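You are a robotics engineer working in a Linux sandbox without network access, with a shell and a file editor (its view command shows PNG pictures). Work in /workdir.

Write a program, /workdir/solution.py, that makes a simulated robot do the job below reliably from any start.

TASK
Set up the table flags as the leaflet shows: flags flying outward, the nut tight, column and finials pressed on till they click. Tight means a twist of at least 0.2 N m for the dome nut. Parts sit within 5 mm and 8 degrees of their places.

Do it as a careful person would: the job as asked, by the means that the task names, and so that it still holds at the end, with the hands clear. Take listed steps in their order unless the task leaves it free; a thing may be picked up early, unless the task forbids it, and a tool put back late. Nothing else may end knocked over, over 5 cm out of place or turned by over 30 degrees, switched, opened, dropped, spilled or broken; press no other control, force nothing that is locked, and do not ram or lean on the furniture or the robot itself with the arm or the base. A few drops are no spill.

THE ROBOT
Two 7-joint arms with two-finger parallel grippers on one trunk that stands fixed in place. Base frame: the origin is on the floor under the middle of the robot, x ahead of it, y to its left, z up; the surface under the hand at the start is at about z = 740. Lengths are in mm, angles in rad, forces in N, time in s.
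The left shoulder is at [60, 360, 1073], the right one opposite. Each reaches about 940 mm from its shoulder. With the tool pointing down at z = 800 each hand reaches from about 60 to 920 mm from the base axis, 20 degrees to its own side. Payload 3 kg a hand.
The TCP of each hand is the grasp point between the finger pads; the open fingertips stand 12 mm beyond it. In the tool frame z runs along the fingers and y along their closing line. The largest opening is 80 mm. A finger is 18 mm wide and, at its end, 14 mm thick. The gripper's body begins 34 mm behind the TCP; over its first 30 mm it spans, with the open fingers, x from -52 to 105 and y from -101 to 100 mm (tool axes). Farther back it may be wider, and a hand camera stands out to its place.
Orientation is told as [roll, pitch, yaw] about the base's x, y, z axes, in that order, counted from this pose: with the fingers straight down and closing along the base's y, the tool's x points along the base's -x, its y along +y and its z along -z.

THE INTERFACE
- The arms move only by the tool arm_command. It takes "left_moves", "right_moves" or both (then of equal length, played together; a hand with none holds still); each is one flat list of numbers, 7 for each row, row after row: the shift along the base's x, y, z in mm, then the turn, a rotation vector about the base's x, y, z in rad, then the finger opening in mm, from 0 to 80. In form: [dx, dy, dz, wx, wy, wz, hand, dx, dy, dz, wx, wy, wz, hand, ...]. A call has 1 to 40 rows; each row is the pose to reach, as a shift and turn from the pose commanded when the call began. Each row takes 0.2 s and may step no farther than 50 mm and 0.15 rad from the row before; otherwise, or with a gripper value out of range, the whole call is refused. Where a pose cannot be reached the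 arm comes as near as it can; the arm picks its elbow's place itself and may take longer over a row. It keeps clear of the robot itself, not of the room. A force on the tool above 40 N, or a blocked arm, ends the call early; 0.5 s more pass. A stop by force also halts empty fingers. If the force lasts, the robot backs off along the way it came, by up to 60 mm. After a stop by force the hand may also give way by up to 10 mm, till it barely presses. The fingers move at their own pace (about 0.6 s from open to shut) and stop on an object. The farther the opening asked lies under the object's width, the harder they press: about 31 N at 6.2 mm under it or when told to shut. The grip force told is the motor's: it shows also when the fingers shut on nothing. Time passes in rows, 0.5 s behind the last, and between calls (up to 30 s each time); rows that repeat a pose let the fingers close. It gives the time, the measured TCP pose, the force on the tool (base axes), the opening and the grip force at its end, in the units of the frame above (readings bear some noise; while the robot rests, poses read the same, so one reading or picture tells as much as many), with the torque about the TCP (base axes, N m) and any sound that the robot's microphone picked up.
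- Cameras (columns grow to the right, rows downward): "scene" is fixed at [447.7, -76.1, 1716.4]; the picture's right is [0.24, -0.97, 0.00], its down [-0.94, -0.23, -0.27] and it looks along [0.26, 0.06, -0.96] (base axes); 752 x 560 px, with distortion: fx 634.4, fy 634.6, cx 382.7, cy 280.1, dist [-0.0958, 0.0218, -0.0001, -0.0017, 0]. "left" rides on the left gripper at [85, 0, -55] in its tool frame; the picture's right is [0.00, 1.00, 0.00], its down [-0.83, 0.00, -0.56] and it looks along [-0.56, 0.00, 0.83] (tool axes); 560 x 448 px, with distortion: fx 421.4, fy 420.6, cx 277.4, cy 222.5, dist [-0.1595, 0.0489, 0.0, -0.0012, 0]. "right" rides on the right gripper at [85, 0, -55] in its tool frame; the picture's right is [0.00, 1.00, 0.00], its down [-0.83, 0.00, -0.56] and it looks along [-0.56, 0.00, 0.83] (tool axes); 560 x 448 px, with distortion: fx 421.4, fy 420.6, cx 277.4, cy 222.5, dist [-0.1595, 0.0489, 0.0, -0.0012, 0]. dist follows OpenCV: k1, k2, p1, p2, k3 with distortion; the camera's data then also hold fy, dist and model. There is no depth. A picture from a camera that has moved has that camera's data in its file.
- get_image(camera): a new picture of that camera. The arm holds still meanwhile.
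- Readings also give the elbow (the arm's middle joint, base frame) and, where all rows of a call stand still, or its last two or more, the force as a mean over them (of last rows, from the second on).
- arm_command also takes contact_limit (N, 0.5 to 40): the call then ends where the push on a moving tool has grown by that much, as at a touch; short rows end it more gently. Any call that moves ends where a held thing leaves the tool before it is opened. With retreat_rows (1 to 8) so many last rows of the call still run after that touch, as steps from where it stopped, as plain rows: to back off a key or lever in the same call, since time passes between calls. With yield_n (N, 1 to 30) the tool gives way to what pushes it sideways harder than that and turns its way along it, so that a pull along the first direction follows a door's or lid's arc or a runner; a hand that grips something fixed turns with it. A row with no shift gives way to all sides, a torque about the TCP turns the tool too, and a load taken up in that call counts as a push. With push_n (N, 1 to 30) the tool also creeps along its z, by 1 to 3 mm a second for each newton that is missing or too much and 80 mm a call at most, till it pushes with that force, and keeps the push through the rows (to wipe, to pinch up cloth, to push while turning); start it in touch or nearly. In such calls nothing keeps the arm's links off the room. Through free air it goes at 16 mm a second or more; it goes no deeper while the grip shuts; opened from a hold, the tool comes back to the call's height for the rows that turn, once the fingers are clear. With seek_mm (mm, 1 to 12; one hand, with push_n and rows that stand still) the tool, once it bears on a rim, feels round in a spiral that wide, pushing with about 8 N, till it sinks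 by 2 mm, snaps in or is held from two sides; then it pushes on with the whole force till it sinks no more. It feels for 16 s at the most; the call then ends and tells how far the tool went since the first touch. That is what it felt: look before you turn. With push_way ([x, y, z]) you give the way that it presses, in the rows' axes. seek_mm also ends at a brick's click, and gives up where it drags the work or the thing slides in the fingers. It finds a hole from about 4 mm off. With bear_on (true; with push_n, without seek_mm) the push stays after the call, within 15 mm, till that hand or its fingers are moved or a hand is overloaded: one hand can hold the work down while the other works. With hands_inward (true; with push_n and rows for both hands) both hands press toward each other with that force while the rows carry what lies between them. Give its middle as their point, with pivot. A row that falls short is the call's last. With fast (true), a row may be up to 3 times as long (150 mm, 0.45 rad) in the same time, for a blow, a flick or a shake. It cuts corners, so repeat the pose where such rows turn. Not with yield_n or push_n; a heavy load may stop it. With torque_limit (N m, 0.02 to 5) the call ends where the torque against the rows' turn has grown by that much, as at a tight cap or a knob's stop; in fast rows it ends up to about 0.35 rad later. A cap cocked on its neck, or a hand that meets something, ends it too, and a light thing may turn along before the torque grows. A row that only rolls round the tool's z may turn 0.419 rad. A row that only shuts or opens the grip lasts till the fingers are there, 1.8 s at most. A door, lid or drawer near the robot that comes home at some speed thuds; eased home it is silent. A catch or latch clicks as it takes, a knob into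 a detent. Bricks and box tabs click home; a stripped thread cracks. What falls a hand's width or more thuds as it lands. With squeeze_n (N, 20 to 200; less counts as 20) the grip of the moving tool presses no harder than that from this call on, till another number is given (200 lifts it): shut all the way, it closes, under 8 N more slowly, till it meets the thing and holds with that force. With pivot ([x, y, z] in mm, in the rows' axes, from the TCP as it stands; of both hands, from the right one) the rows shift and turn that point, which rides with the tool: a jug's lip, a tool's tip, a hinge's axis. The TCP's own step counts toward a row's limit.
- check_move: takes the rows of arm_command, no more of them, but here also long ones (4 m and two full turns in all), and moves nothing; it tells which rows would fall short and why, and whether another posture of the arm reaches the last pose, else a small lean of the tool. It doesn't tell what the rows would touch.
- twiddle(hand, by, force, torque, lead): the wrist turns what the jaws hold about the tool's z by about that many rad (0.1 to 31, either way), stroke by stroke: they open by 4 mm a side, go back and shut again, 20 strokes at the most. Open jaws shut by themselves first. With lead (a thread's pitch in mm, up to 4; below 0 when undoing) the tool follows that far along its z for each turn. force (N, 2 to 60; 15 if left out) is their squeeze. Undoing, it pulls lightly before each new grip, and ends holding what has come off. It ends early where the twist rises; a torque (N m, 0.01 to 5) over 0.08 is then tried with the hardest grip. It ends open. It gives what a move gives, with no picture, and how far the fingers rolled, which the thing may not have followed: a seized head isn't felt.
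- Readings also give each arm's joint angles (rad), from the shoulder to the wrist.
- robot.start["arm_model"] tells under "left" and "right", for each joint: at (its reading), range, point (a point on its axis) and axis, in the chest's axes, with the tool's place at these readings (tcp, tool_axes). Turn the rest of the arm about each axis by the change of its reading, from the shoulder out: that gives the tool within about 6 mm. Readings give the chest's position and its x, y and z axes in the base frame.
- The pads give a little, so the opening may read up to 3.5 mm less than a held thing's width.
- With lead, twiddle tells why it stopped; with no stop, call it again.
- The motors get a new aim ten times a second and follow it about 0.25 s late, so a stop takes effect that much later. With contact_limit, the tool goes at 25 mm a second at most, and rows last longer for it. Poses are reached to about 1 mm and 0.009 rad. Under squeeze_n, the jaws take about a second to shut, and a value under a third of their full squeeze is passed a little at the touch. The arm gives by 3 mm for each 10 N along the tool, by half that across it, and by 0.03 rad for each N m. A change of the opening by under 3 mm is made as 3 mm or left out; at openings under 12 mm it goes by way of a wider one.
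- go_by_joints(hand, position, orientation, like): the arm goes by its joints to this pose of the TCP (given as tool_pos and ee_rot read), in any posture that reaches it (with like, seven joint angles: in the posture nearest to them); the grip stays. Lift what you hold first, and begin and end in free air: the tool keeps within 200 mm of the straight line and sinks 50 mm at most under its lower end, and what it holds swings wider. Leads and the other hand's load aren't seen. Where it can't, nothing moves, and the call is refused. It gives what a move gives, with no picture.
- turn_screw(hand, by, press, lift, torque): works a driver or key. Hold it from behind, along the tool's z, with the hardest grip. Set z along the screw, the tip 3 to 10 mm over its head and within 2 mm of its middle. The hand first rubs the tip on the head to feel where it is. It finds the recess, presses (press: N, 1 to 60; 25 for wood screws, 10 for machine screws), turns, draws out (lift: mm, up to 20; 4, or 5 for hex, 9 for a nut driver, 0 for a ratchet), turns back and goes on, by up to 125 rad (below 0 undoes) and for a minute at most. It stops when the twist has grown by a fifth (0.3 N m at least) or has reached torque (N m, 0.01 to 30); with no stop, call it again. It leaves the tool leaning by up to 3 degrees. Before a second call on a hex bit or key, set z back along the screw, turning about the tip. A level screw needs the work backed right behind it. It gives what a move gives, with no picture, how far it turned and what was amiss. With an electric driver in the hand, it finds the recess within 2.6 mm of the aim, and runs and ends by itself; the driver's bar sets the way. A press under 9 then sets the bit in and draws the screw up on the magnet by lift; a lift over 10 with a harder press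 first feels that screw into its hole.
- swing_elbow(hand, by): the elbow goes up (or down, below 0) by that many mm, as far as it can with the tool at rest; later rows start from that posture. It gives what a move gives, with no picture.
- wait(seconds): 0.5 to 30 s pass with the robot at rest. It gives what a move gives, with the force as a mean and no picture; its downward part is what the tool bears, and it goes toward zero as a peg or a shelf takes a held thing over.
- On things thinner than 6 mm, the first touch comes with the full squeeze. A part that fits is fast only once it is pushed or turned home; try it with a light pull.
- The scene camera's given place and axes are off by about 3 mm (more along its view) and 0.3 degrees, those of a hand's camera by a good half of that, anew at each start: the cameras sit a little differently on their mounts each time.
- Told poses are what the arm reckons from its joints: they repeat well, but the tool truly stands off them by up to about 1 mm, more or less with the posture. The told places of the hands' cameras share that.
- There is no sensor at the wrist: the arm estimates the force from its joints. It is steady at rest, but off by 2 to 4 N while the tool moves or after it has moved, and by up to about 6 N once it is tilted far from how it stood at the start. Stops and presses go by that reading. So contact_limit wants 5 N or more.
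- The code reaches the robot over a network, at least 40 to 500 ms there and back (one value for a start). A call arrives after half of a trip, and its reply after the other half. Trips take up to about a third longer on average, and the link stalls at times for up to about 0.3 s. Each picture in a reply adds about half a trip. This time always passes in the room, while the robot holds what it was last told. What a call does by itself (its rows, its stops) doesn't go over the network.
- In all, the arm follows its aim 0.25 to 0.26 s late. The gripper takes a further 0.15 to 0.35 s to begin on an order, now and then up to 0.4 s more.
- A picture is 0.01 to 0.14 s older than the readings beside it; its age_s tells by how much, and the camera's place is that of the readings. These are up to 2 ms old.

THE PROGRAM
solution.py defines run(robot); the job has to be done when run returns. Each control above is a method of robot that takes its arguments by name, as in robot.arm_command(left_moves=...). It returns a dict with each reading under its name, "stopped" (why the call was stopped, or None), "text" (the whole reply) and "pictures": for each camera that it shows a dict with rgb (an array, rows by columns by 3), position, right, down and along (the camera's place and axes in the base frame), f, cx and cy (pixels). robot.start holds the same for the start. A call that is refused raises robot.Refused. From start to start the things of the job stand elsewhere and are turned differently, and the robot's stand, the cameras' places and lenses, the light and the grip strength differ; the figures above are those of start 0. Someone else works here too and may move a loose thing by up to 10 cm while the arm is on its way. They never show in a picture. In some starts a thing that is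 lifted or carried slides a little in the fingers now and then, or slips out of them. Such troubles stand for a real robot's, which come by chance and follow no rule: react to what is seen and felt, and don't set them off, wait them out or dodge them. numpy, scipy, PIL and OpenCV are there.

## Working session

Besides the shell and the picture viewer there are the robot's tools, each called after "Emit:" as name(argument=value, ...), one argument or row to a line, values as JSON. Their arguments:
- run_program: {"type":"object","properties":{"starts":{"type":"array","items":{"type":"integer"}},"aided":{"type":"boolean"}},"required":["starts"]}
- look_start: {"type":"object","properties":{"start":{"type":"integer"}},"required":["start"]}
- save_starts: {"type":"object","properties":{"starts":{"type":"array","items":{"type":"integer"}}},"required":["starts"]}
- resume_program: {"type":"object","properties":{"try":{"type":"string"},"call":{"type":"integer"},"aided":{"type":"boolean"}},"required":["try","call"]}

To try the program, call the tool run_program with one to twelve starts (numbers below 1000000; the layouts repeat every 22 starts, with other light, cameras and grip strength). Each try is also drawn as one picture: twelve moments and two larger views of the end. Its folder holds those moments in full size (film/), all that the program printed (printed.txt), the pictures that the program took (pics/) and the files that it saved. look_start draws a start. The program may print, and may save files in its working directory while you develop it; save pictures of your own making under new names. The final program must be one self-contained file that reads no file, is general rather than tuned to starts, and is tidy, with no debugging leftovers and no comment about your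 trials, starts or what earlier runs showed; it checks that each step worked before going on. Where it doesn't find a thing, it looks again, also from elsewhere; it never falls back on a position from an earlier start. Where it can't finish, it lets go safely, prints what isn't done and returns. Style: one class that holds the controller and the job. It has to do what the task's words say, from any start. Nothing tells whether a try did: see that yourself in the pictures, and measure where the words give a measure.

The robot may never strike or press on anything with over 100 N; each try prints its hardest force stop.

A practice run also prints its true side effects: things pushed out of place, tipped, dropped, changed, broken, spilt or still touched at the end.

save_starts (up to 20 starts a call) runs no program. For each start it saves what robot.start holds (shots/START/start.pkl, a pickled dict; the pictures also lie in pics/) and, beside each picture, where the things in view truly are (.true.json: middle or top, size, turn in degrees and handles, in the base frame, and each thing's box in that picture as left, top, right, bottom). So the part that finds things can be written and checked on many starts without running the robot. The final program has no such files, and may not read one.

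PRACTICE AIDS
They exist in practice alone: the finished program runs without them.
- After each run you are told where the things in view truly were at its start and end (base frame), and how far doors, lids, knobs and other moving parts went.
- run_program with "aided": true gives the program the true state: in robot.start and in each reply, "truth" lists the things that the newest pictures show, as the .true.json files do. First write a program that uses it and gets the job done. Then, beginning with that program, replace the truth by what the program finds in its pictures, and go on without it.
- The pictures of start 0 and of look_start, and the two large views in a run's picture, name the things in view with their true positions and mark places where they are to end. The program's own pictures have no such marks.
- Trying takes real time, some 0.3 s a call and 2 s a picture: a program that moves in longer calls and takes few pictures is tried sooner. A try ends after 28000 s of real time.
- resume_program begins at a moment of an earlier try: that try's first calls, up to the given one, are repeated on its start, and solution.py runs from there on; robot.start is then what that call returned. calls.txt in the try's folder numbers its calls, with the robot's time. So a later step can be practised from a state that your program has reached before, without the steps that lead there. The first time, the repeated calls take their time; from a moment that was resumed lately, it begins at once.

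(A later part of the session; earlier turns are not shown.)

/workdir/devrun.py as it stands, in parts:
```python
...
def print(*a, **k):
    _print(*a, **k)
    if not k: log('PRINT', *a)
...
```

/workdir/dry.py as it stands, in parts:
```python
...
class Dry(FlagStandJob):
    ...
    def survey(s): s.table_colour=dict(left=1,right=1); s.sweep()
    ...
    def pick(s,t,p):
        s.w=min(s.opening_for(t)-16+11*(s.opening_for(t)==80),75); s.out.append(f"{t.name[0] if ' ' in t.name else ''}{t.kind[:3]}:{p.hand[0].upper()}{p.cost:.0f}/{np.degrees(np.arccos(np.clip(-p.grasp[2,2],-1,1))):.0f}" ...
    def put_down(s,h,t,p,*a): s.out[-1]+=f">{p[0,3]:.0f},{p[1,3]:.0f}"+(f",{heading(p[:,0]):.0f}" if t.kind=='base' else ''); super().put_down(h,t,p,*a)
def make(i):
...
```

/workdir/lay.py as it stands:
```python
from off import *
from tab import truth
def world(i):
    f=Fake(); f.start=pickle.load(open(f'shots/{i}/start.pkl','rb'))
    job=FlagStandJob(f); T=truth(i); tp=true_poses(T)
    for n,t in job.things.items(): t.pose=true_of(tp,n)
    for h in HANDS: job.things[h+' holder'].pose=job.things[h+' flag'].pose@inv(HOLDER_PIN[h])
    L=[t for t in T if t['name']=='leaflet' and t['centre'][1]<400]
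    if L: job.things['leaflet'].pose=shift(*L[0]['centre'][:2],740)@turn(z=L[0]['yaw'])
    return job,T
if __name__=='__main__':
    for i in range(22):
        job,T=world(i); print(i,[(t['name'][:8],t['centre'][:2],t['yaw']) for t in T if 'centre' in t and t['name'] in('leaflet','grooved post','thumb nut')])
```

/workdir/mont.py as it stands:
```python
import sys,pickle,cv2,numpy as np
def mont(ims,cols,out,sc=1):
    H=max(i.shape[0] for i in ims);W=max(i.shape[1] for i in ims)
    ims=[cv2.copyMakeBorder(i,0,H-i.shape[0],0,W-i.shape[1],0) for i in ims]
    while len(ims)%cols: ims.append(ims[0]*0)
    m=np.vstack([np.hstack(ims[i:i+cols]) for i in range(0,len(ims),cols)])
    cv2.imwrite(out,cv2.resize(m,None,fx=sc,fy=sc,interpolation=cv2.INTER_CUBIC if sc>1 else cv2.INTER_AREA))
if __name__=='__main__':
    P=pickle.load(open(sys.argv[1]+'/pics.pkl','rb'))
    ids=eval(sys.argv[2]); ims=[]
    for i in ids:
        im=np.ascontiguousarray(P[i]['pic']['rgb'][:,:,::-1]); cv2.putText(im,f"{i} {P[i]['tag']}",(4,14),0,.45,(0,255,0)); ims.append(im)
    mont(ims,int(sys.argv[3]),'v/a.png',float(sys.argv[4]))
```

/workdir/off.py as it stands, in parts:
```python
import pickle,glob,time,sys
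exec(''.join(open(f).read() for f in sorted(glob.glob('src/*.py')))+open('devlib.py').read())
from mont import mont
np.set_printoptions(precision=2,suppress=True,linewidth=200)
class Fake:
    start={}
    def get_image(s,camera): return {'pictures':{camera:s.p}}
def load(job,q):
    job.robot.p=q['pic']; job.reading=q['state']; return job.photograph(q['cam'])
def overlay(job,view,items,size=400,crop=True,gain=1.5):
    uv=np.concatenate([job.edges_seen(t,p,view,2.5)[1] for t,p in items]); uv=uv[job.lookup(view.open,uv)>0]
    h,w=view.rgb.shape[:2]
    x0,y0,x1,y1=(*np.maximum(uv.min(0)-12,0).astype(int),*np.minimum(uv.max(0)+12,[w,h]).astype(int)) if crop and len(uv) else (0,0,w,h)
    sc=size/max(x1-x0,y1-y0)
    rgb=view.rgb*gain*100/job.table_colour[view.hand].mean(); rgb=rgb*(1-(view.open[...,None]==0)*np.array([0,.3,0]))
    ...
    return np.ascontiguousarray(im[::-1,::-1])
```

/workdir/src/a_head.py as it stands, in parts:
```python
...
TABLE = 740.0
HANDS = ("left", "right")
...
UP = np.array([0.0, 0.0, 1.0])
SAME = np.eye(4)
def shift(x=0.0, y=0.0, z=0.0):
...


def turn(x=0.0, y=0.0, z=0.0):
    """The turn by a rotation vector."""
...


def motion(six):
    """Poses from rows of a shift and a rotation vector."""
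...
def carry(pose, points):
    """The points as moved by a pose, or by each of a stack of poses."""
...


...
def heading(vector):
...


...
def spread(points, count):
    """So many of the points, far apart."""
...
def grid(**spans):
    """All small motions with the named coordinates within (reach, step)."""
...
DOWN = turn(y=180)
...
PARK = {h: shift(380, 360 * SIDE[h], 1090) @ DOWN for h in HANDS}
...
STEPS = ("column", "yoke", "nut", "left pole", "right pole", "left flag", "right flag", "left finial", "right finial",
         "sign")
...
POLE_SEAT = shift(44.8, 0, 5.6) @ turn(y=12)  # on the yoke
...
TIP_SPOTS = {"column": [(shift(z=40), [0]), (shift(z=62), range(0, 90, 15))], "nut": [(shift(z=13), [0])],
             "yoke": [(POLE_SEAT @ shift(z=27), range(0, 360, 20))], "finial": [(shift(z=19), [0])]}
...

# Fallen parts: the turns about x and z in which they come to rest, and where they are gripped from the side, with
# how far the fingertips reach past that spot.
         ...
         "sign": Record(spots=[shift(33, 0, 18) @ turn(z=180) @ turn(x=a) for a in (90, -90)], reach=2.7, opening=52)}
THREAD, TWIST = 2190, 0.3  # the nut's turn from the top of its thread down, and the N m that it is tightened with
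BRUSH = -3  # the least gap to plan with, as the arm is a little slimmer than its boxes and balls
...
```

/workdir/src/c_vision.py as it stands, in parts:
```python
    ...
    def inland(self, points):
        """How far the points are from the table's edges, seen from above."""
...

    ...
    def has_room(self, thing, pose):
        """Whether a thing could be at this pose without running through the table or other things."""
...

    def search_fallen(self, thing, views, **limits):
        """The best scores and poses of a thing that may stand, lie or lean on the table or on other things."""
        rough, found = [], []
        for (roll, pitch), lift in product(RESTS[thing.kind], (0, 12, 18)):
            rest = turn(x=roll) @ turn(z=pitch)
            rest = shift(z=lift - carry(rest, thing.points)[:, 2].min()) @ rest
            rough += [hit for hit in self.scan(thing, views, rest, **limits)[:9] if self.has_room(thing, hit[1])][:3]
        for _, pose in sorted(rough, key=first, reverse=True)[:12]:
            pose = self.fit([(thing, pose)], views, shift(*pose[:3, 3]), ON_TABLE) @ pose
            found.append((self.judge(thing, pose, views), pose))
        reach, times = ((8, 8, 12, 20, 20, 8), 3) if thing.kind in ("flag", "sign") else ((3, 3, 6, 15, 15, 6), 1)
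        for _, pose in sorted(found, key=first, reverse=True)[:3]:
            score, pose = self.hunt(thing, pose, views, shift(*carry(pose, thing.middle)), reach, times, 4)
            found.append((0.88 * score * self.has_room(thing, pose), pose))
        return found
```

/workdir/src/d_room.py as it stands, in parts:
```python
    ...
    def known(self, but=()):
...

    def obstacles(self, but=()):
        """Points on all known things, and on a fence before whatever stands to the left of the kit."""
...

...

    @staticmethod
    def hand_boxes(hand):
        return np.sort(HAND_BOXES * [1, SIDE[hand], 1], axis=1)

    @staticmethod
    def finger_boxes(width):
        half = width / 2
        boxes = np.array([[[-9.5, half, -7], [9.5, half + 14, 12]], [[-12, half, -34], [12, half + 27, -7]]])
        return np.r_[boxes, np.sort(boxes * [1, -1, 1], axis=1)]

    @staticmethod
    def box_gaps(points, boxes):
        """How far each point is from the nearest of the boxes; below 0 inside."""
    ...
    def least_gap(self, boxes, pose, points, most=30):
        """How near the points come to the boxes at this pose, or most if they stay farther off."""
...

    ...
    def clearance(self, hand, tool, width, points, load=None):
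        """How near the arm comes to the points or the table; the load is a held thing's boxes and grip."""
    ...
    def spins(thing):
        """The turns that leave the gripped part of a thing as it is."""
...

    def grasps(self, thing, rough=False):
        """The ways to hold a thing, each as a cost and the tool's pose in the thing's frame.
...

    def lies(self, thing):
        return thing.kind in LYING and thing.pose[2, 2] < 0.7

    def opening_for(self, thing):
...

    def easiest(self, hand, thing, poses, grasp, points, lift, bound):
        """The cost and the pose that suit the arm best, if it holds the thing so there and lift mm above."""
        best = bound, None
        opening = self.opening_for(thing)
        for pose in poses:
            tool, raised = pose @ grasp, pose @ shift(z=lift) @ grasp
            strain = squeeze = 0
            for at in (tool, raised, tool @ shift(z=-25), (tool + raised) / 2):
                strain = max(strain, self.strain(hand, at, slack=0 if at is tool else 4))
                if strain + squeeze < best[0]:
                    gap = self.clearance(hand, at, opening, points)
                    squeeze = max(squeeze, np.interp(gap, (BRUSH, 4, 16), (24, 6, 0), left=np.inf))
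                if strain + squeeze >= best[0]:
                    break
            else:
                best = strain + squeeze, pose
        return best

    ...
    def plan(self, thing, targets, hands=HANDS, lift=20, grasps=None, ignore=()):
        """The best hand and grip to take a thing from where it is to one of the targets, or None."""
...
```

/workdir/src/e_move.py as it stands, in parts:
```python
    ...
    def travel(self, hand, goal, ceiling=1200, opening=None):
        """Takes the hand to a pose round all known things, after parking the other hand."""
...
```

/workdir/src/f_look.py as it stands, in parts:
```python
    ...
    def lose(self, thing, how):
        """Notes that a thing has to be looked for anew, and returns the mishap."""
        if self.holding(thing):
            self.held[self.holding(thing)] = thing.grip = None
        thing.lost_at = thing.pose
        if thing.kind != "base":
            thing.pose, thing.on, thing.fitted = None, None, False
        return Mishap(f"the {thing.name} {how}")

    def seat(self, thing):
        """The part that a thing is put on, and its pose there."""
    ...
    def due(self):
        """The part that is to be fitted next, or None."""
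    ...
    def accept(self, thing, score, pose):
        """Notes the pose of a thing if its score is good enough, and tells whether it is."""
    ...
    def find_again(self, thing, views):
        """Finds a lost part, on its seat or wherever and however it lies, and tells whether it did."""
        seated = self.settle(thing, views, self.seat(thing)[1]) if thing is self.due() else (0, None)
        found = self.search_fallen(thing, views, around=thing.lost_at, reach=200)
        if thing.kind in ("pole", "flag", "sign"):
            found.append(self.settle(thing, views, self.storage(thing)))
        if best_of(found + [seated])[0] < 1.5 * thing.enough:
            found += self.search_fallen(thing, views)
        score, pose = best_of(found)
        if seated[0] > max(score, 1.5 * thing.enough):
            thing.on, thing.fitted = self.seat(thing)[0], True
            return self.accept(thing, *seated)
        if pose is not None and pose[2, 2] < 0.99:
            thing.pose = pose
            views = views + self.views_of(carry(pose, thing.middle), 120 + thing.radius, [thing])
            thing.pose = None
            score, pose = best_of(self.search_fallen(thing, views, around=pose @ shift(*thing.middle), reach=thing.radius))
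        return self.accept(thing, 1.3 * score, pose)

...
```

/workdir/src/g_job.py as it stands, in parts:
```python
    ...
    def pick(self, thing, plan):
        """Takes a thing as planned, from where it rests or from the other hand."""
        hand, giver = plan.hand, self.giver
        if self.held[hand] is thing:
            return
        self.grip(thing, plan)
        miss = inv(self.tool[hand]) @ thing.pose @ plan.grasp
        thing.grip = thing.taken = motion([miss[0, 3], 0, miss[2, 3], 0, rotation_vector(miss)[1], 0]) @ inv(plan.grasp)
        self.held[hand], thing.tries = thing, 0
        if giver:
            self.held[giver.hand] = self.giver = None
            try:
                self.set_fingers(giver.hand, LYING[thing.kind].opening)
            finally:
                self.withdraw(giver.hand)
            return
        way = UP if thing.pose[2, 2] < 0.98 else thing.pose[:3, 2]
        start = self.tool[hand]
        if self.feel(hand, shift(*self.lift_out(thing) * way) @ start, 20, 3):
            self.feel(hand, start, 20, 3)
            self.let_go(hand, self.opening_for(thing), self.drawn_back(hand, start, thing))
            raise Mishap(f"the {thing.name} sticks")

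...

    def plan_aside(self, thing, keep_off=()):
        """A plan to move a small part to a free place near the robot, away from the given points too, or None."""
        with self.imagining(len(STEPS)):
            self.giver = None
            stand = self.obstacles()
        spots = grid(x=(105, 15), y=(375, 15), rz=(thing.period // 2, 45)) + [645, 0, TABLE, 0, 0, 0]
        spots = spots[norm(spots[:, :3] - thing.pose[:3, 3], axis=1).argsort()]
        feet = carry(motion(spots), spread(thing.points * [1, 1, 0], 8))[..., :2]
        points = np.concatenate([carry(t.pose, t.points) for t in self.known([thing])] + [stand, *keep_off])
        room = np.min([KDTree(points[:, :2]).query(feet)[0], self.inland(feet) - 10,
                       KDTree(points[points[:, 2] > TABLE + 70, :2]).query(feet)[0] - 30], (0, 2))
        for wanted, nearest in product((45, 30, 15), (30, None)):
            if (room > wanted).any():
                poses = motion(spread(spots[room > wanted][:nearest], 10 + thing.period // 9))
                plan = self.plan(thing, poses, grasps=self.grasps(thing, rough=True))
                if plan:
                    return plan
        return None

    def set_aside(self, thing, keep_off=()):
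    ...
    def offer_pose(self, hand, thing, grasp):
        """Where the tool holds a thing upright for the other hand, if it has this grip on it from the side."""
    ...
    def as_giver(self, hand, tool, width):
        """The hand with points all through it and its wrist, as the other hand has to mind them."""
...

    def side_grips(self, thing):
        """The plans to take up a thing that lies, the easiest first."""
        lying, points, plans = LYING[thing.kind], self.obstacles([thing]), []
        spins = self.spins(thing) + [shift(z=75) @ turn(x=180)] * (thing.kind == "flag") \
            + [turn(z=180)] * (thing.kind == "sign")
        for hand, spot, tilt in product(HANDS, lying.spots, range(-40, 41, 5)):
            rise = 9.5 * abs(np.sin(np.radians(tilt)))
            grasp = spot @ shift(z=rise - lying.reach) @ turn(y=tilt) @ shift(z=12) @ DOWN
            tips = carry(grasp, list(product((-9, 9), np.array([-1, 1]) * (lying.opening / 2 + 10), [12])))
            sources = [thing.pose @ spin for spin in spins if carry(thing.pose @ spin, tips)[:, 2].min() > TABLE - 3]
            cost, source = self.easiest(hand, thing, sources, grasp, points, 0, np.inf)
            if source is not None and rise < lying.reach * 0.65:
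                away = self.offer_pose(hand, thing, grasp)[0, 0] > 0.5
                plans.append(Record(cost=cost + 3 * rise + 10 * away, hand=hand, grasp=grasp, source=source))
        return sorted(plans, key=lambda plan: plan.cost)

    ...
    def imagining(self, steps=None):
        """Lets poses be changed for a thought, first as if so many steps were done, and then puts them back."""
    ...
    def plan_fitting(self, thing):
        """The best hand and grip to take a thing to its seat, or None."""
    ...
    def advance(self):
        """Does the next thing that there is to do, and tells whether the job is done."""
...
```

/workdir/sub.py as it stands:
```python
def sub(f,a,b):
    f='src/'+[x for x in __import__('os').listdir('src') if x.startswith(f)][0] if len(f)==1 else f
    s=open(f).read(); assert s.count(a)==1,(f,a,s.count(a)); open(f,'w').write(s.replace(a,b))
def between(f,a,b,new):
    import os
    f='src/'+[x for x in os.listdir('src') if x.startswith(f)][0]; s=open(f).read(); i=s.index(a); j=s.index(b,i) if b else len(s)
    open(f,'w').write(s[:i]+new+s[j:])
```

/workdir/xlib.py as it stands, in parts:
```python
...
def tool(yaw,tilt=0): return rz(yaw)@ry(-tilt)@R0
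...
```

```bash
cd /workdir && python3 - <<'E'
from sub import sub,between
between('g','        for wanted, nearest in product((45','    def set_aside','''        makeshift, grasps = None, self.grasps(thing, rough=True)
        for wanted, nearest in product((45, 30, 15), (30, None)):
            free = spots[room > wanted][:nearest]
            poses = motion(spread(free, 10 + thing.period // 9)) if len(free) else []
            while len(poses) and (plan := self.plan(thing, poses, grasps=grasps)):
                with self.imagining(STEPS.index(thing.name)):
                    thing.pose = plan.target
                    if self.plan_fitting(thing):
                        return plan
                makeshift = makeshift or plan
                poses = poses[norm((poses - plan.target)[:, :2, 3], axis=1) > 120]
        return makeshift if thing.moves < 2 else None

''')
sub('g','''        self.pick(thing, plan)
        self.put_down(plan.hand, thing, plan.target)
''','''        self.pick(thing, plan)
        self.put_down(plan.hand, thing, plan.target)
        thing.moves += 1
''')
sub('b','tries=0)','tries=0, moves=0)')
sub('g','''        with self.imagining(len(STEPS)):
            self.giver = None
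''','''        with self.imagining(len(STEPS)):
''')
sub('g','''        poses, giver = [(thing, thing.pose) for thing in self.things.values()], self.giver
        try:
            if steps is not None:
''','''        poses, held, giver = [(thing, thing.pose) for thing in self.things.values()], self.held, self.giver
        try:
            if steps is not None:
                self.held, self.giver = dict.fromkeys(HANDS), None
''')
sub('g','''            self.giver = giver
            for thing''','''            self.held, self.giver = held, giver
            for thing''')
E
export OMP_NUM_THREADS=1 OPENBLAS_NUM_THREADS=1; time python3 dry.py "range(22)" | sed -E 's/ (col|yok|nut|[lr]pol|[lr]fla|[lr]fin|sig):[LR]([0-9]|1[0-4])\/[0-9]+( |$)/ /g; s/ (col|yok|nut|[lr]pol|[lr]fla|[lr]fin|sig):[LR]([0-9]|1[0-4])\/[0-9]+( |$)/ /g'
```

```text
0 8s bas:R2/0>710,-73,-90 lpol:L5/10 lfin:L4/0 sig:L18/10 OK
1 8s bas:R4/0>690,-34,-90 lpol:L1/0 lfin:L4/0 OK
2 12s bas:R4/0>690,-85,-120 lpol:L6/20 lfla:L17/20 sig:L2/0 OK
3 11s yok:L19/27>645,300 bas:L7/10>710,104,-120 yok:L21/0 lfla:L9/0 sig:L2/0 OK
4 8s bas:L8/10>710,89,-105 lpol:L1/0 lfin:L4/0 OK
5 110s col:L47/25>615,225 bas:R6/0>690,-56,-75 lpol:L3/10 lfin:L27/23>600,210 lfin:L4/0 OK
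6 8s bas:L5/10>730,24,-90 lpol:L1/0 lfin:L4/0 OK
7 10s col:L8/0>570,375 nut:L11/18>570,-60 bas:L4/0>710,11,-90 lpol:L1/0 lfin:L4/0 OK
8 19s col:L19/18>600,255 rfin:R1/0>570,-75 bas:R3/0>690,-11,-105 lpol:L3/10 lfin:L4/0 OK
9 24s yok:R2/0>660,-315 lfin:L0/0>615,210 bas:R13/20>710,-59,-172 bas:R3/0>690,-59,-75 lpol:L3/10 lfin:L4/0 OK
10 9s bas:L4/0>710,70,-105 lpol:L2/0 lfin:L4/0 OK
11 14s lfin:L9/10>570,-150 bas:L4/10>730,50,-90 lpol:L1/0 lfin:L4/0 OK
12 13s nut:R11/5>570,-225 bas:R5/0>710,-89,-75 lpol:L4/10 lfin:L13/10 OK
13 11s nut:L13/15>570,-45 bas:L3/0>690,52,-105 lpol:L2/0 lfin:L8/10 OK
14 32s col:L28/35>615,195 lfin:L1/0>675,300 bas:R4/0>690,-28,-90 rfin:L11/15>570,-165 lpol:L4/10 lfin:L4/0 OK
15 12s yok:R7/12>570,120 bas:R3/0>690,-93,-90 yok:R19/10 lfla:L5/0 sig:L2/0 OK
16 31s bas:L4/0>690,6,-90 lpol:L4/10 rfin:R17/20>585,-60 rfin:R4/0 OK
17 14s lfin:L22/18>585,-15 bas:R1/0>690,-68,-105 lpol:L5/10 lfin:L6/0 OK
18 14s rfin:L27/37>570,300 bas:L3/0>690,7,-120 lpol:L3/10 lfin:L8/10 OK
19 8s bas:R8/0>710,-31,-90 lpol:L2/0 lfin:L8/10 OK
20 80s rfin:R31/37>600,-165 bas:R2/0>690,-63,-75 lpol:L1/0 lfin:L4/0 OK
21 13s yok:L18/20>585,120 nut:L23/30>585,15 bas:L1/0>690,25,-90 lpol:L1/0 lfin:L4/0 OK
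real	4m29.267s
user	7m50.992s
sys	0m0.127s
```

```bash
cd /workdir && cat > dry2.py <<'E'
from dry import *
import off
FLAT=dict(column=(90,0),yoke=(93,0),nut=(90,0),finial=(91,0),pole=(92,0),flag=(90,-2.3),sign=(90,0))
def one2(i):
    job=make(i); rng=np.random.default_rng(i); off.print=lambda *a:job.out.append('!!'+' '.join(map(str,a))); job.survey(); R=[]; done=set()
    while job.due():
        t=job.due()
        if job.site is not None and norm((job.site-job.things['base'].pose))<1 and t.name not in done and (not KINDS or t.kind in KINDS):
            done.add(t.name); old=t.pose; r=FLAT[t.kind]; rest=turn(x=r[0]*rng.choice([1,-1]))@turn(z=r[1]); rest=shift(*-carry(rest,t.middle)[:2],740-carry(rest,t.points)[:,2].min())@rest
            for k in range(999):
                xy=old[:2,3]+rng.random()*(job.seat(t)[1]-old)[:2,3]+rng.normal(size=2)*50; p=shift(*xy)@turn(z=rng.uniform(0,360))@rest
                if job.has_room(t,p) and job.least_gap(t.boxes,p,job.obstacles([t]))>2 and job.inland(xy)>10: break
            t.pose=p; t.taken=SAME; job.out=[]; t0=time.process_time(); gap=job.least_gap(t.boxes,p,job.obstacles([t]))
            try:
                for k in range(8):
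                    if not t.fitted: job.advance()
            except Exception as e: job.out.append('FAIL '+(str(e) if isinstance(e,Mishap) else " ".join(traceback.format_exc().split())[-200:]))
            R.append((t.kind,t.fitted,f"{i} {t.name} {xy.round()} gap{gap:.0f} {time.process_time()-t0:.0f}s "+' '.join(job.out)))
            if not t.fitted:
                job.held=dict.fromkeys(HANDS); job.giver=t.grip=None; t.pose=old; job.tool=dict(PARK)
        else: job.advance()
    return R
KINDS=sys.argv[2:]
if __name__=='__main__':
    A=sum(Pool(2).map(one2,eval(sys.argv[1]),1),[])
    for k in FLAT:
        B=[a for a in A if a[0]==k]; print(k,sum(a[1] for a in B),'/',len(B))
        for a in [a for a in B if a[1]][:2]+[a for a in B if not a[1]][:4]: print('   ',a[2][:260])
E
export OMP_NUM_THREADS=1 OPENBLAS_NUM_THREADS=1; time timeout 570 python3 dry2.py "[0,4]"
```

```text
column 2 / 2
    0 column [611.  51.] gap24 1s col:R0/90 col:L12/10
    4 column [602. 184.] gap30 1s col:L1/90 col:R14/10
yoke 2 / 2
    0 yoke [ 573. -267.] gap3 4s yok:R8/90 yok:L11/12>570,60 yok:R5/0
    4 yoke [600.  26.] gap10 4s yok:R0/90 yok:L11/12>600,255 yok:L15/10
nut 2 / 2
    0 nut [706.  48.] gap16 36s nut:L21/80 nut:R26/8>600,-60 nut:R3/0
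    4 nut [679. -89.] gap13 36s nut:L22/85 nut:R22/5>570,165 nut:L4/0
finial 4 / 4
    0 left finial [627. -26.] gap16 21s lfin:L35/70 lfin:R29/20
    0 right finial [ 638. -269.] gap30 6s rfin:R4/95 rfin:L35/30
pole 1 / 4
    4 left pole [838. 249.] gap19 0s lpol:L21/95 lpol:R14/40
    0 left pole [754.  41.] gap15 0s FAIL no hand can take up the left pole
    0 right pole [778. -63.] gap2 0s FAIL no hand can take up the right pole
    4 right pole [778. -12.] gap6 0s FAIL no hand can take up the right pole
flag 0 / 4
    0 left flag [820. -37.] gap21 0s FAIL no hand can take up the left flag
    0 right flag [ 904. -149.] gap2 0s FAIL no hand can take up the right flag
    4 left flag [638. 230.] gap4 0s FAIL no hand can take up the left flag
    4 right flag [848.  27.] gap25 0s FAIL no hand can take up the right flag
sign 2 / 2
    0 sign [618. -37.] gap5 2s sig:R7/90 sig:L49/10
    4 sign [604. 244.] gap29 2s sig:R8/90 sig:L46/10
real	1m17.223s
user	1m22.605s
sys	0m53.237s
```

```bash
cd /workdir && python3 - <<'E'
from sub import sub,between
between('a','# Fallen parts: the turns','THREAD, TWIST','''# Fallen parts: the turns about x and z in which they come to rest, the flat one first; where they are gripped from the
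# side, how far the fingertips reach past that spot, and the shifts of the spot that do for moving them about.
RESTS = {"column": [(90, 0), (0, 0)], "yoke": [(93, 0), (45, 0), (0, 0)], "nut": [(90, 0), (126, 0), (0, 0)],
         "finial": [(91, 0), (0, 0)], "pole": [(roll, 0) for roll in (92, 88, 99, 81, 108, 72)],
         "flag": [*product((90, -90), (-2, -20, 20)), *product((0, 30, -30, 55, -55), [0])],
         "sign": [(roll, 0) for roll in (90, 108, 72, 45, 0)]}
ACROSS, FACES = turn(y=-90), [turn(z=180) @ turn(x=a) for a in (90, -90)]
LYING = {"column": Record(spots=[shift(z=9) @ ACROSS], reach=7, opening=36, shifts=(-12, 15, 38)),
         "yoke": Record(spots=[POLE_SEAT @ shift(z=18) @ turn(z=a) @ ACROSS for a in (90, -90)], reach=6.5, opening=33,
                        shifts=(16,)),
         "nut": Record(spots=[shift(z=-4) @ ACROSS], reach=8, opening=38, shifts=(10, 20)),
         "pole": Record(spots=[shift(z=94) @ ACROSS], reach=5.3, opening=25, shifts=(-75, -50, -25, 25, 50, 75)),
         "flag": Record(spots=[shift(70, 0, 37.5) @ face for face in FACES], reach=3, opening=80, shifts=(-25, 35, 70)),
         "finial": Record(spots=[shift(z=-4) @ ACROSS], reach=5.5, opening=25, shifts=(12, 24)),
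         "sign": Record(spots=[turn(z=a) @ shift(36, 0, 18) @ face for a in (0, 180) for face in FACES], reach=2.7,
                        opening=48, shifts=(36, 72))}
''')
sub('d','''    def lies(self''','''    @staticmethod
    def side_grasps(thing, rough=False):
        """The same for a thing that lies. Rough ones leave no room for the other hand."""
        lying, result = LYING[thing.kind], []
        moves = [shift(x) @ turn(z=yaw) for x in (0, *lying.shifts) for yaw in (0, 180)] if rough else [SAME]
        for spot, move, tilt in product(lying.spots, moves, range(-30, 31, 10) if rough else range(-20, 21, 5)):
            rise = 9.5 * abs(np.sin(np.radians(tilt)))
            if rise < lying.reach * (0.9 if rough else 0.45) or abs(tilt) <= 10:
                result.append((3 * rise, spot @ move @ shift(z=rise - lying.reach) @ turn(y=tilt) @ shift(z=12) @ DOWN))
        return sorted(result, key=first)

    def lies(self''')
sub('d','''            tool, raised = pose @ grasp, pose @ shift(z=lift) @ grasp
            strain = squeeze = 0
''','''            tool = pose @ grasp
            raised = shift(*lift * self.way_up(pose)) @ tool
            tip = tool[2, 3] + 12 * tool[2, 2] - np.abs(tool[2, :2]) @ [9, opening / 2 + 10]
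            strain, squeeze = 0, 0 if tip > TABLE - 3 else np.inf
''')
sub('d','''    @staticmethod
    def lift_out''','''    @staticmethod
    def way_up(pose):
        """The direction in which a thing is lifted."""
        return pose[:3, 2] if pose[2, 2] > 0.95 else UP

    @staticmethod
    def lift_out''')
sub('g','''        way = UP if thing.pose[2, 2] < 0.98 else thing.pose[:3, 2]
''','')
sub('g','self.lift_out(thing) * way)','self.lift_out(thing) * self.way_up(thing.pose))')
between('g','    def plan_aside(','        makeshift, grasps','''    def plan_aside(self, thing, keep_off=()):
        """A plan to move a part to a free place near the robot, away from the given points too, or None."""
        lies, rest = self.lies(thing), SAME
        if lies:
            roll, pitch = RESTS[thing.kind][0]
            side = 1 if thing.pose[2, 1] > 0 else -1
            rest = turn(x=side * roll) @ turn(z=side * pitch)
            rest = shift(*-carry(rest, thing.middle)[:2], -carry(rest, thing.points)[:, 2].min()) @ rest
        with self.imagining(None if lies else len(STEPS)):
            stand = self.obstacles([thing] * lies)
        spots = grid(x=(105, 15), y=(375, 15), rz=(180 if lies else thing.period // 2, 45)) + [645, 0, TABLE, 0, 0, 0]
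        spots = spots[norm(spots[:, :3] - thing.pose[:3, 3], axis=1).argsort()]
        feet = carry(motion(spots), spread(carry(rest, thing.points) * [1, 1, 0], 8))[..., :2]
        points = np.concatenate([carry(t.pose, t.points) for t in self.known([thing])] + [stand, *keep_off])
        room = np.min([KDTree(points[:, :2]).query(feet)[0], self.inland(feet) - 10,
                       KDTree(points[points[:, 2] > TABLE + 70, :2]).query(feet)[0] - 30], (0, 2))
''')
sub('g','makeshift, grasps = None, self.grasps(thing, rough=True)','makeshift, grasps = None, (self.side_grasps if lies else self.grasps)(thing, rough=True)')
sub('g','spread(free, 10 + thing.period // 9)','spread(free, 30 if lies else 10 + thing.period // 9)')
sub('g','''                with self.imagining(STEPS.index(thing.name)):
                    thing.pose = plan.target
                    if self.plan_fitting(thing):''','''                with self.imagining(None if lies else STEPS.index(thing.name)):
                    thing.pose = plan.target
                    if (self.plan_offer if lies else self.plan_fitting)(thing):''')
sub('g','norm((poses - plan.target)[:, :2, 3], axis=1) > 120]','norm((poses - plan.target)[:, :2, 3], axis=1) > (20 if lies else 120)]')
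sub('g','10 + thing.period // 9)) if len','10 + thing.period // 9)) @ rest if len')
sub('d','''        return thing.kind in LYING and thing.pose[2, 2] < 0.7''','''        return thing.kind in LYING and bool(thing.pose[2, 2] < 0.7)''')
between('g','    def side_grips(','        self.pick(thing, plan)\n        self.travel(plan.hand, self.upright','''    def plan_offer(self, thing):
        """The best plan to take up a thing that lies so that the other hand can take it over, or None."""
        points, plans, best = self.obstacles([thing]), [], (np.inf, None)
        sources = [thing.pose @ spin for spin in self.spins(thing) + [shift(z=75) @ turn(x=180)] * (thing.kind == "flag")]
        for hand, (cost, grasp) in product(HANDS, self.side_grasps(thing)):
            taking, source = self.easiest(hand, thing, sources, grasp, points, self.lift_out(thing), np.inf)
            offer = self.offer_pose(hand, thing, grasp)
            if source is not None and offer[0, 0] < 0.5:
                plans.append(Record(cost=cost + taking, hand=hand, grasp=grasp, source=source, offer=offer))
        for plan in sorted(plans, key=lambda plan: plan.cost):
            if plan.cost < best[0] - 15:
                with self.imagining():
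                    self.giver = self.as_giver(plan.hand, plan.offer, LYING[thing.kind].opening - 8)
                    thing.pose = plan.offer @ inv(plan.grasp)
                    passing = self.plan_fitting(thing) if thing.kind not in TIP_SPOTS else \\
                        self.plan(thing, [thing.pose], grasps=self.grasps(thing, rough=True))
                if passing:
                    best = min(best, (plan.cost + passing.cost, plan), key=first)
        return best[1]

    def hold_out(self, thing):
        """Takes up a thing that lies and holds it upright for the other hand, or first lays it where that can be done."""
        plan = self.plan_offer(thing)
        if plan is None or (plan.cost > 12 and not thing.moves and self.plan_aside(thing)):
            self.set_aside(thing)
            return
''')
sub('f','''        thing.lost_at = thing.pose
''','''        thing.lost_at, thing.moves = thing.pose, 0
''')
sub('f','''        return self.accept(thing, 1.3 * score, pose)''','''        if score and thing.period == 1:
            pose = pose @ turn(z=heading(pose[2]))
        return self.accept(thing, 1.3 * score, pose)''')
sub('c','''            rest = turn(x=roll) @ turn(z=pitch)
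''','''            rest = turn(x=roll) @ turn(z=pitch * np.sign(roll))
''')
sub('dry.py',"super().pick(t,p)","s.out[-1]+=(f'g{s.clearance(p.hand,p.source@p.grasp,s.opening_for(t),s.giver.points):.1f}@{p.grasp[:3,3].round()}' if s.giver else ''); super().pick(t,p)")
E
export OMP_NUM_THREADS=1 OPENBLAS_NUM_THREADS=1 MALLOC_TRIM_THRESHOLD_=1000000000 MALLOC_MMAP_THRESHOLD_=1000000000; time timeout 570 python3 dry2.py "[0,4,2,13]"
```

```text
column 4 / 4
    0 column [611.  51.] gap24 0s col:R0/90 col:L12/10g5.1@[-1.  0. 37.]
    4 column [602. 184.] gap30 0s col:L1/90 col:R14/10g5.1@[-1.  0. 37.]
yoke 4 / 4
    0 yoke [ 573. -267.] gap3 3s yok:R8/90 yok:L11/12g9.9@[52.  0. 37.]>570,60 yok:R5/0
    4 yoke [600.  26.] gap10 3s yok:R0/90 yok:L11/12g9.9@[52.  0. 37.]>600,255 yok:L15/10
nut 4 / 4
    0 nut [706.  48.] gap16 63s nut:L12/90>593,7 nut:L0/90 nut:R19/0g1.0@[ 0.  0. 18.]>600,-60 nut:R3/0
    4 nut [679. -89.] gap13 65s nut:R16/90>652,-53 nut:L17/90 nut:R19/0g1.0@[ 0.  0. 18.]>600,-30 nut:L4/0
finial 8 / 8
    0 left finial [627. -26.] gap16 7s lfin:L5/90>596,-41 lfin:R1/90 lfin:L19/0g2.0@[ 0.  0. 20.]
    0 right finial [ 638. -269.] gap30 4s rfin:R4/95 rfin:L38/30g-0.6@[-3.  0. 19.]
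pole 5 / 8
    0 left pole [754.  41.] gap15 1s lpol:L28/70>585,-155 lpol:R1/90 lpol:L1/0g16.2@[  0.   0. 166.]
    0 right pole [778. -63.] gap2 1s rpol:R28/80>570,-65 rpol:R1/90 rpol:L11/30g18.7@[ -3.   0. 165.]
    4 right pole [778. -12.] gap6 2s FAIL no hand can move the right pole
    2 left pole [842. -58.] gap30 1s FAIL no hand can move the left pole
    2 right pole [ 766. -151.] gap7 6s rpol:R32/80>615,200 rpol:L14/80 rpol:R3/0g17.9@[  0.   0. 166.] FAIL the right arm has no free way
flag 2 / 8
    2 right flag [ 633. -243.] gap8 1s rfla:L16/90>745,292 rfla:L5/90 rfla:R26/0g1.6@[ 0.  0. 66.]
    13 right flag [ 587. -170.] gap30 0s rfla:R1/90 rfla:L14/10g16.8@[-1. -0. 65.]
    0 left flag [820. -37.] gap21 0s FAIL no hand can move the left flag
    0 right flag [ 904. -149.] gap2 0s FAIL no hand can move the right flag
    4 left flag [638. 230.] gap4 0s FAIL no hand can move the left flag
    4 right flag [848.  27.] gap25 0s FAIL no hand can move the right flag
sign 3 / 4
    0 sign [618. -37.] gap5 1s sig:R7/90 sig:L35/10g-0.2@[-1.  0. 41.]
    4 sign [604. 244.] gap29 1s sig:R8/90 sig:L33/10g-0.2@[-1.  0. 41.]
    2 sign [769.  -6.] gap3 0s FAIL no hand can move the sign
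real	2m29.708s
user	4m38.393s
sys	0m0.113s
```

```bash
cd /workdir && ls && wc -l src/*.py && cat build.sh && cat lg.sh && cat devrun.py
```

```text
__pycache__
ba.py
bench.py
build.sh
corners.txt
dev_base.py
dev_collect.py
devlib.py
devrun.py
dry.py
dry2.py
e1.py
e2.py
e3.py
fb.py
gb.py
lay.py
leaf.py
leaflets.pkl
lg.sh
mont.py
near.py
off.py
ov.py
pics
prof.py
runs
shots
slid.py
solution.py
src
src_bak1
src_bak2
start0
sub.py
sv.py
t1.py
t10.py
t11.py
t12.py
t13.py
t14.py
t15.py
t16.py
t17.py
t2.py
t3.py
t4.py
t5.py
t6.py
t7.py
t8.py
t9.py
tab.py
top.py
v
vk.py
x1.py
x2.py
x3.py
xlib.py
  188 src/a_head.py
  129 src/b_shapes.py
  309 src/c_vision.py
  281 src/d_room.py
   76 src/e_move.py
  211 src/f_look.py
  566 src/g_job.py
 1760 total
#!/bin/bash
cd /workdir
if [ "$1" = final ]; then (cat src/*.py; printf '\n\ndef run(robot):\n    FlagStandJob(robot).run()\n') > solution.py
else cat src/*.py devlib.py devrun.py > solution.py; fi
python3 -m py_compile solution.py && wc -l solution.py
#!/bin/bash
# lg.sh RUNPREFIX [from-pattern] [extra exclude]
grep -v "set_fingers\|locate\|stopped in row${3:+\\|$3}" runs/$1*/log.txt | cut -c1-190 | awk "/${2:-.}/{f=1} f"

import pickle, time, traceback
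np.set_printoptions(precision=1, suppress=True, linewidth=200)
class Spy:
    def __init__(s, robot):
        s.r = robot; s.start = robot.start; s.Refused = robot.Refused; s.n = 0; s.truth = robot.start.get('truth')
    def __getattr__(s, name):
        def call(**k):
            s.n += 1; r = getattr(s.r, name)(**k); s.last = r
            if 'truth' in r and name == 'get_image': s.truth = r['truth']
            ex = [x[:170] for x in r['text'].split('\n') if name != 'get_image' and not x.startswith(('left_', 'right_', 'chest', 'time', 'left joints', 'right joints', 'stops so far'))]
            if ex: log('   !', s.n, ex)
            return r
        return call
LOG = open('log.txt', 'w')
def log(*a): print(*a, file=LOG, flush=True)
_print = print
def print(*a, **k):
    _print(*a, **k)
    if not k: log('PRINT', *a)
def brief(a):
    if isinstance(a, Record): return getattr(a, 'name', None) or (f"plan({a.hand},{a.cost:.1f},tilt {np.degrees(np.arccos(np.clip(-a.grasp[2,2],-1,1))):.0f})" if hasattr(a, 'grasp') else 'rec')
    if isinstance(a, np.ndarray) and a.shape == (4, 4): return f"{a[:3,3]}/{heading(a[:,0]):.0f}"
    if isinstance(a, (list, tuple)): return '[' + ','.join(brief(x) for x in a[:2]) + ']'
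    if isinstance(a, float): return f'{a:.2f}'
    return str(a)[:40]
class Dev(FlagStandJob):
    pics = []; tag = ''
    def photograph(self, hand):
        v = super().photograph(hand)
        self.pics.append(dict(tag=self.tag, cam=hand, pic=self.robot.last['pictures'][hand], truth=self.robot.last.get('truth'), call=self.robot.n,
                              state={k: x for k, x in self.reading.items() if k not in ('pictures', 'truth', 'arm_model')},
                              poses={n: t.pose for n, t in self.things.items()}, held=self.held[hand] and self.held[hand].name))
        v.n = len(self.pics) - 1
        return v
    def errors(self, things):
        tp = true_poses(self.robot.truth); out = []
        for t in things:
            if t.pose is None or t.kind == 'leaflet': continue
            c = np.array(CENTRES[t.kind]); T = true_of(tp, t.name, t.pose)
            if T is not None and norm(carry(t.pose, c) - carry(T, c)) < 150:
                p = max(t.period, 1e-3); out.append(f"{t.name} s={t.score:.2f} err {carry(t.pose, c) - carry(T, c)} {(heading(t.pose[:,0]) - heading(T[:,0]) + p / 2) % p - p / 2:.1f}")
        return out
def traced(name, after):
    f = getattr(FlagStandJob, name)
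    def g(self, *a, **k):
        head = f"[{self.robot.n} p{len(self.pics)} t{self.reading['time']:.0f}] {name}({', '.join(map(brief, a))})"
        if not after: log(head); self.tag = name + ' ' + ' '.join(brief(x) for x in a if isinstance(x, Record))
        t = time.process_time(); r = f(self, *a, **k); t = time.process_time() - t
        if after:
            h = a[0] if a and isinstance(a[0], str) and a[0] in HANDS else None
            log('   ', head, '->', brief(r), f'{t:.1f}s' if t > 1 else '', *self.errors([x for x in a if isinstance(x, Record) and hasattr(x, 'kind')] if name.startswith(('re','loc','find')) else []),
                *([self.reading[h + '_force'], self.reading[h + '_moment'][2], self.reading[h + '_width'], self.reading[h + '_gripper_force'], self.tool[h][:3, 3]] if h else []))
        return r
    setattr(Dev, name, g)
for n in 'sweep survey pick put_down set_aside install insert place_base screw_on let_go look_at_stand hold_out withdraw straighten lay_down tighten views_of'.split():
    if hasattr(FlagStandJob, n): traced(n, False)
for n in 'refresh refit_grip refit_seat locate find_again feel lower press roll line_up choose_site set_fingers'.split():
    if hasattr(FlagStandJob, n): traced(n, True)
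def run(robot):
    job = Dev(Spy(robot))
    try: job.run()
    except Exception as e: log(traceback.format_exc()); print('FAILED', repr(e))
    finally:
        log('cpu', time.process_time()); pickle.dump(job.pics, open('pics.pkl', 'wb'))
```

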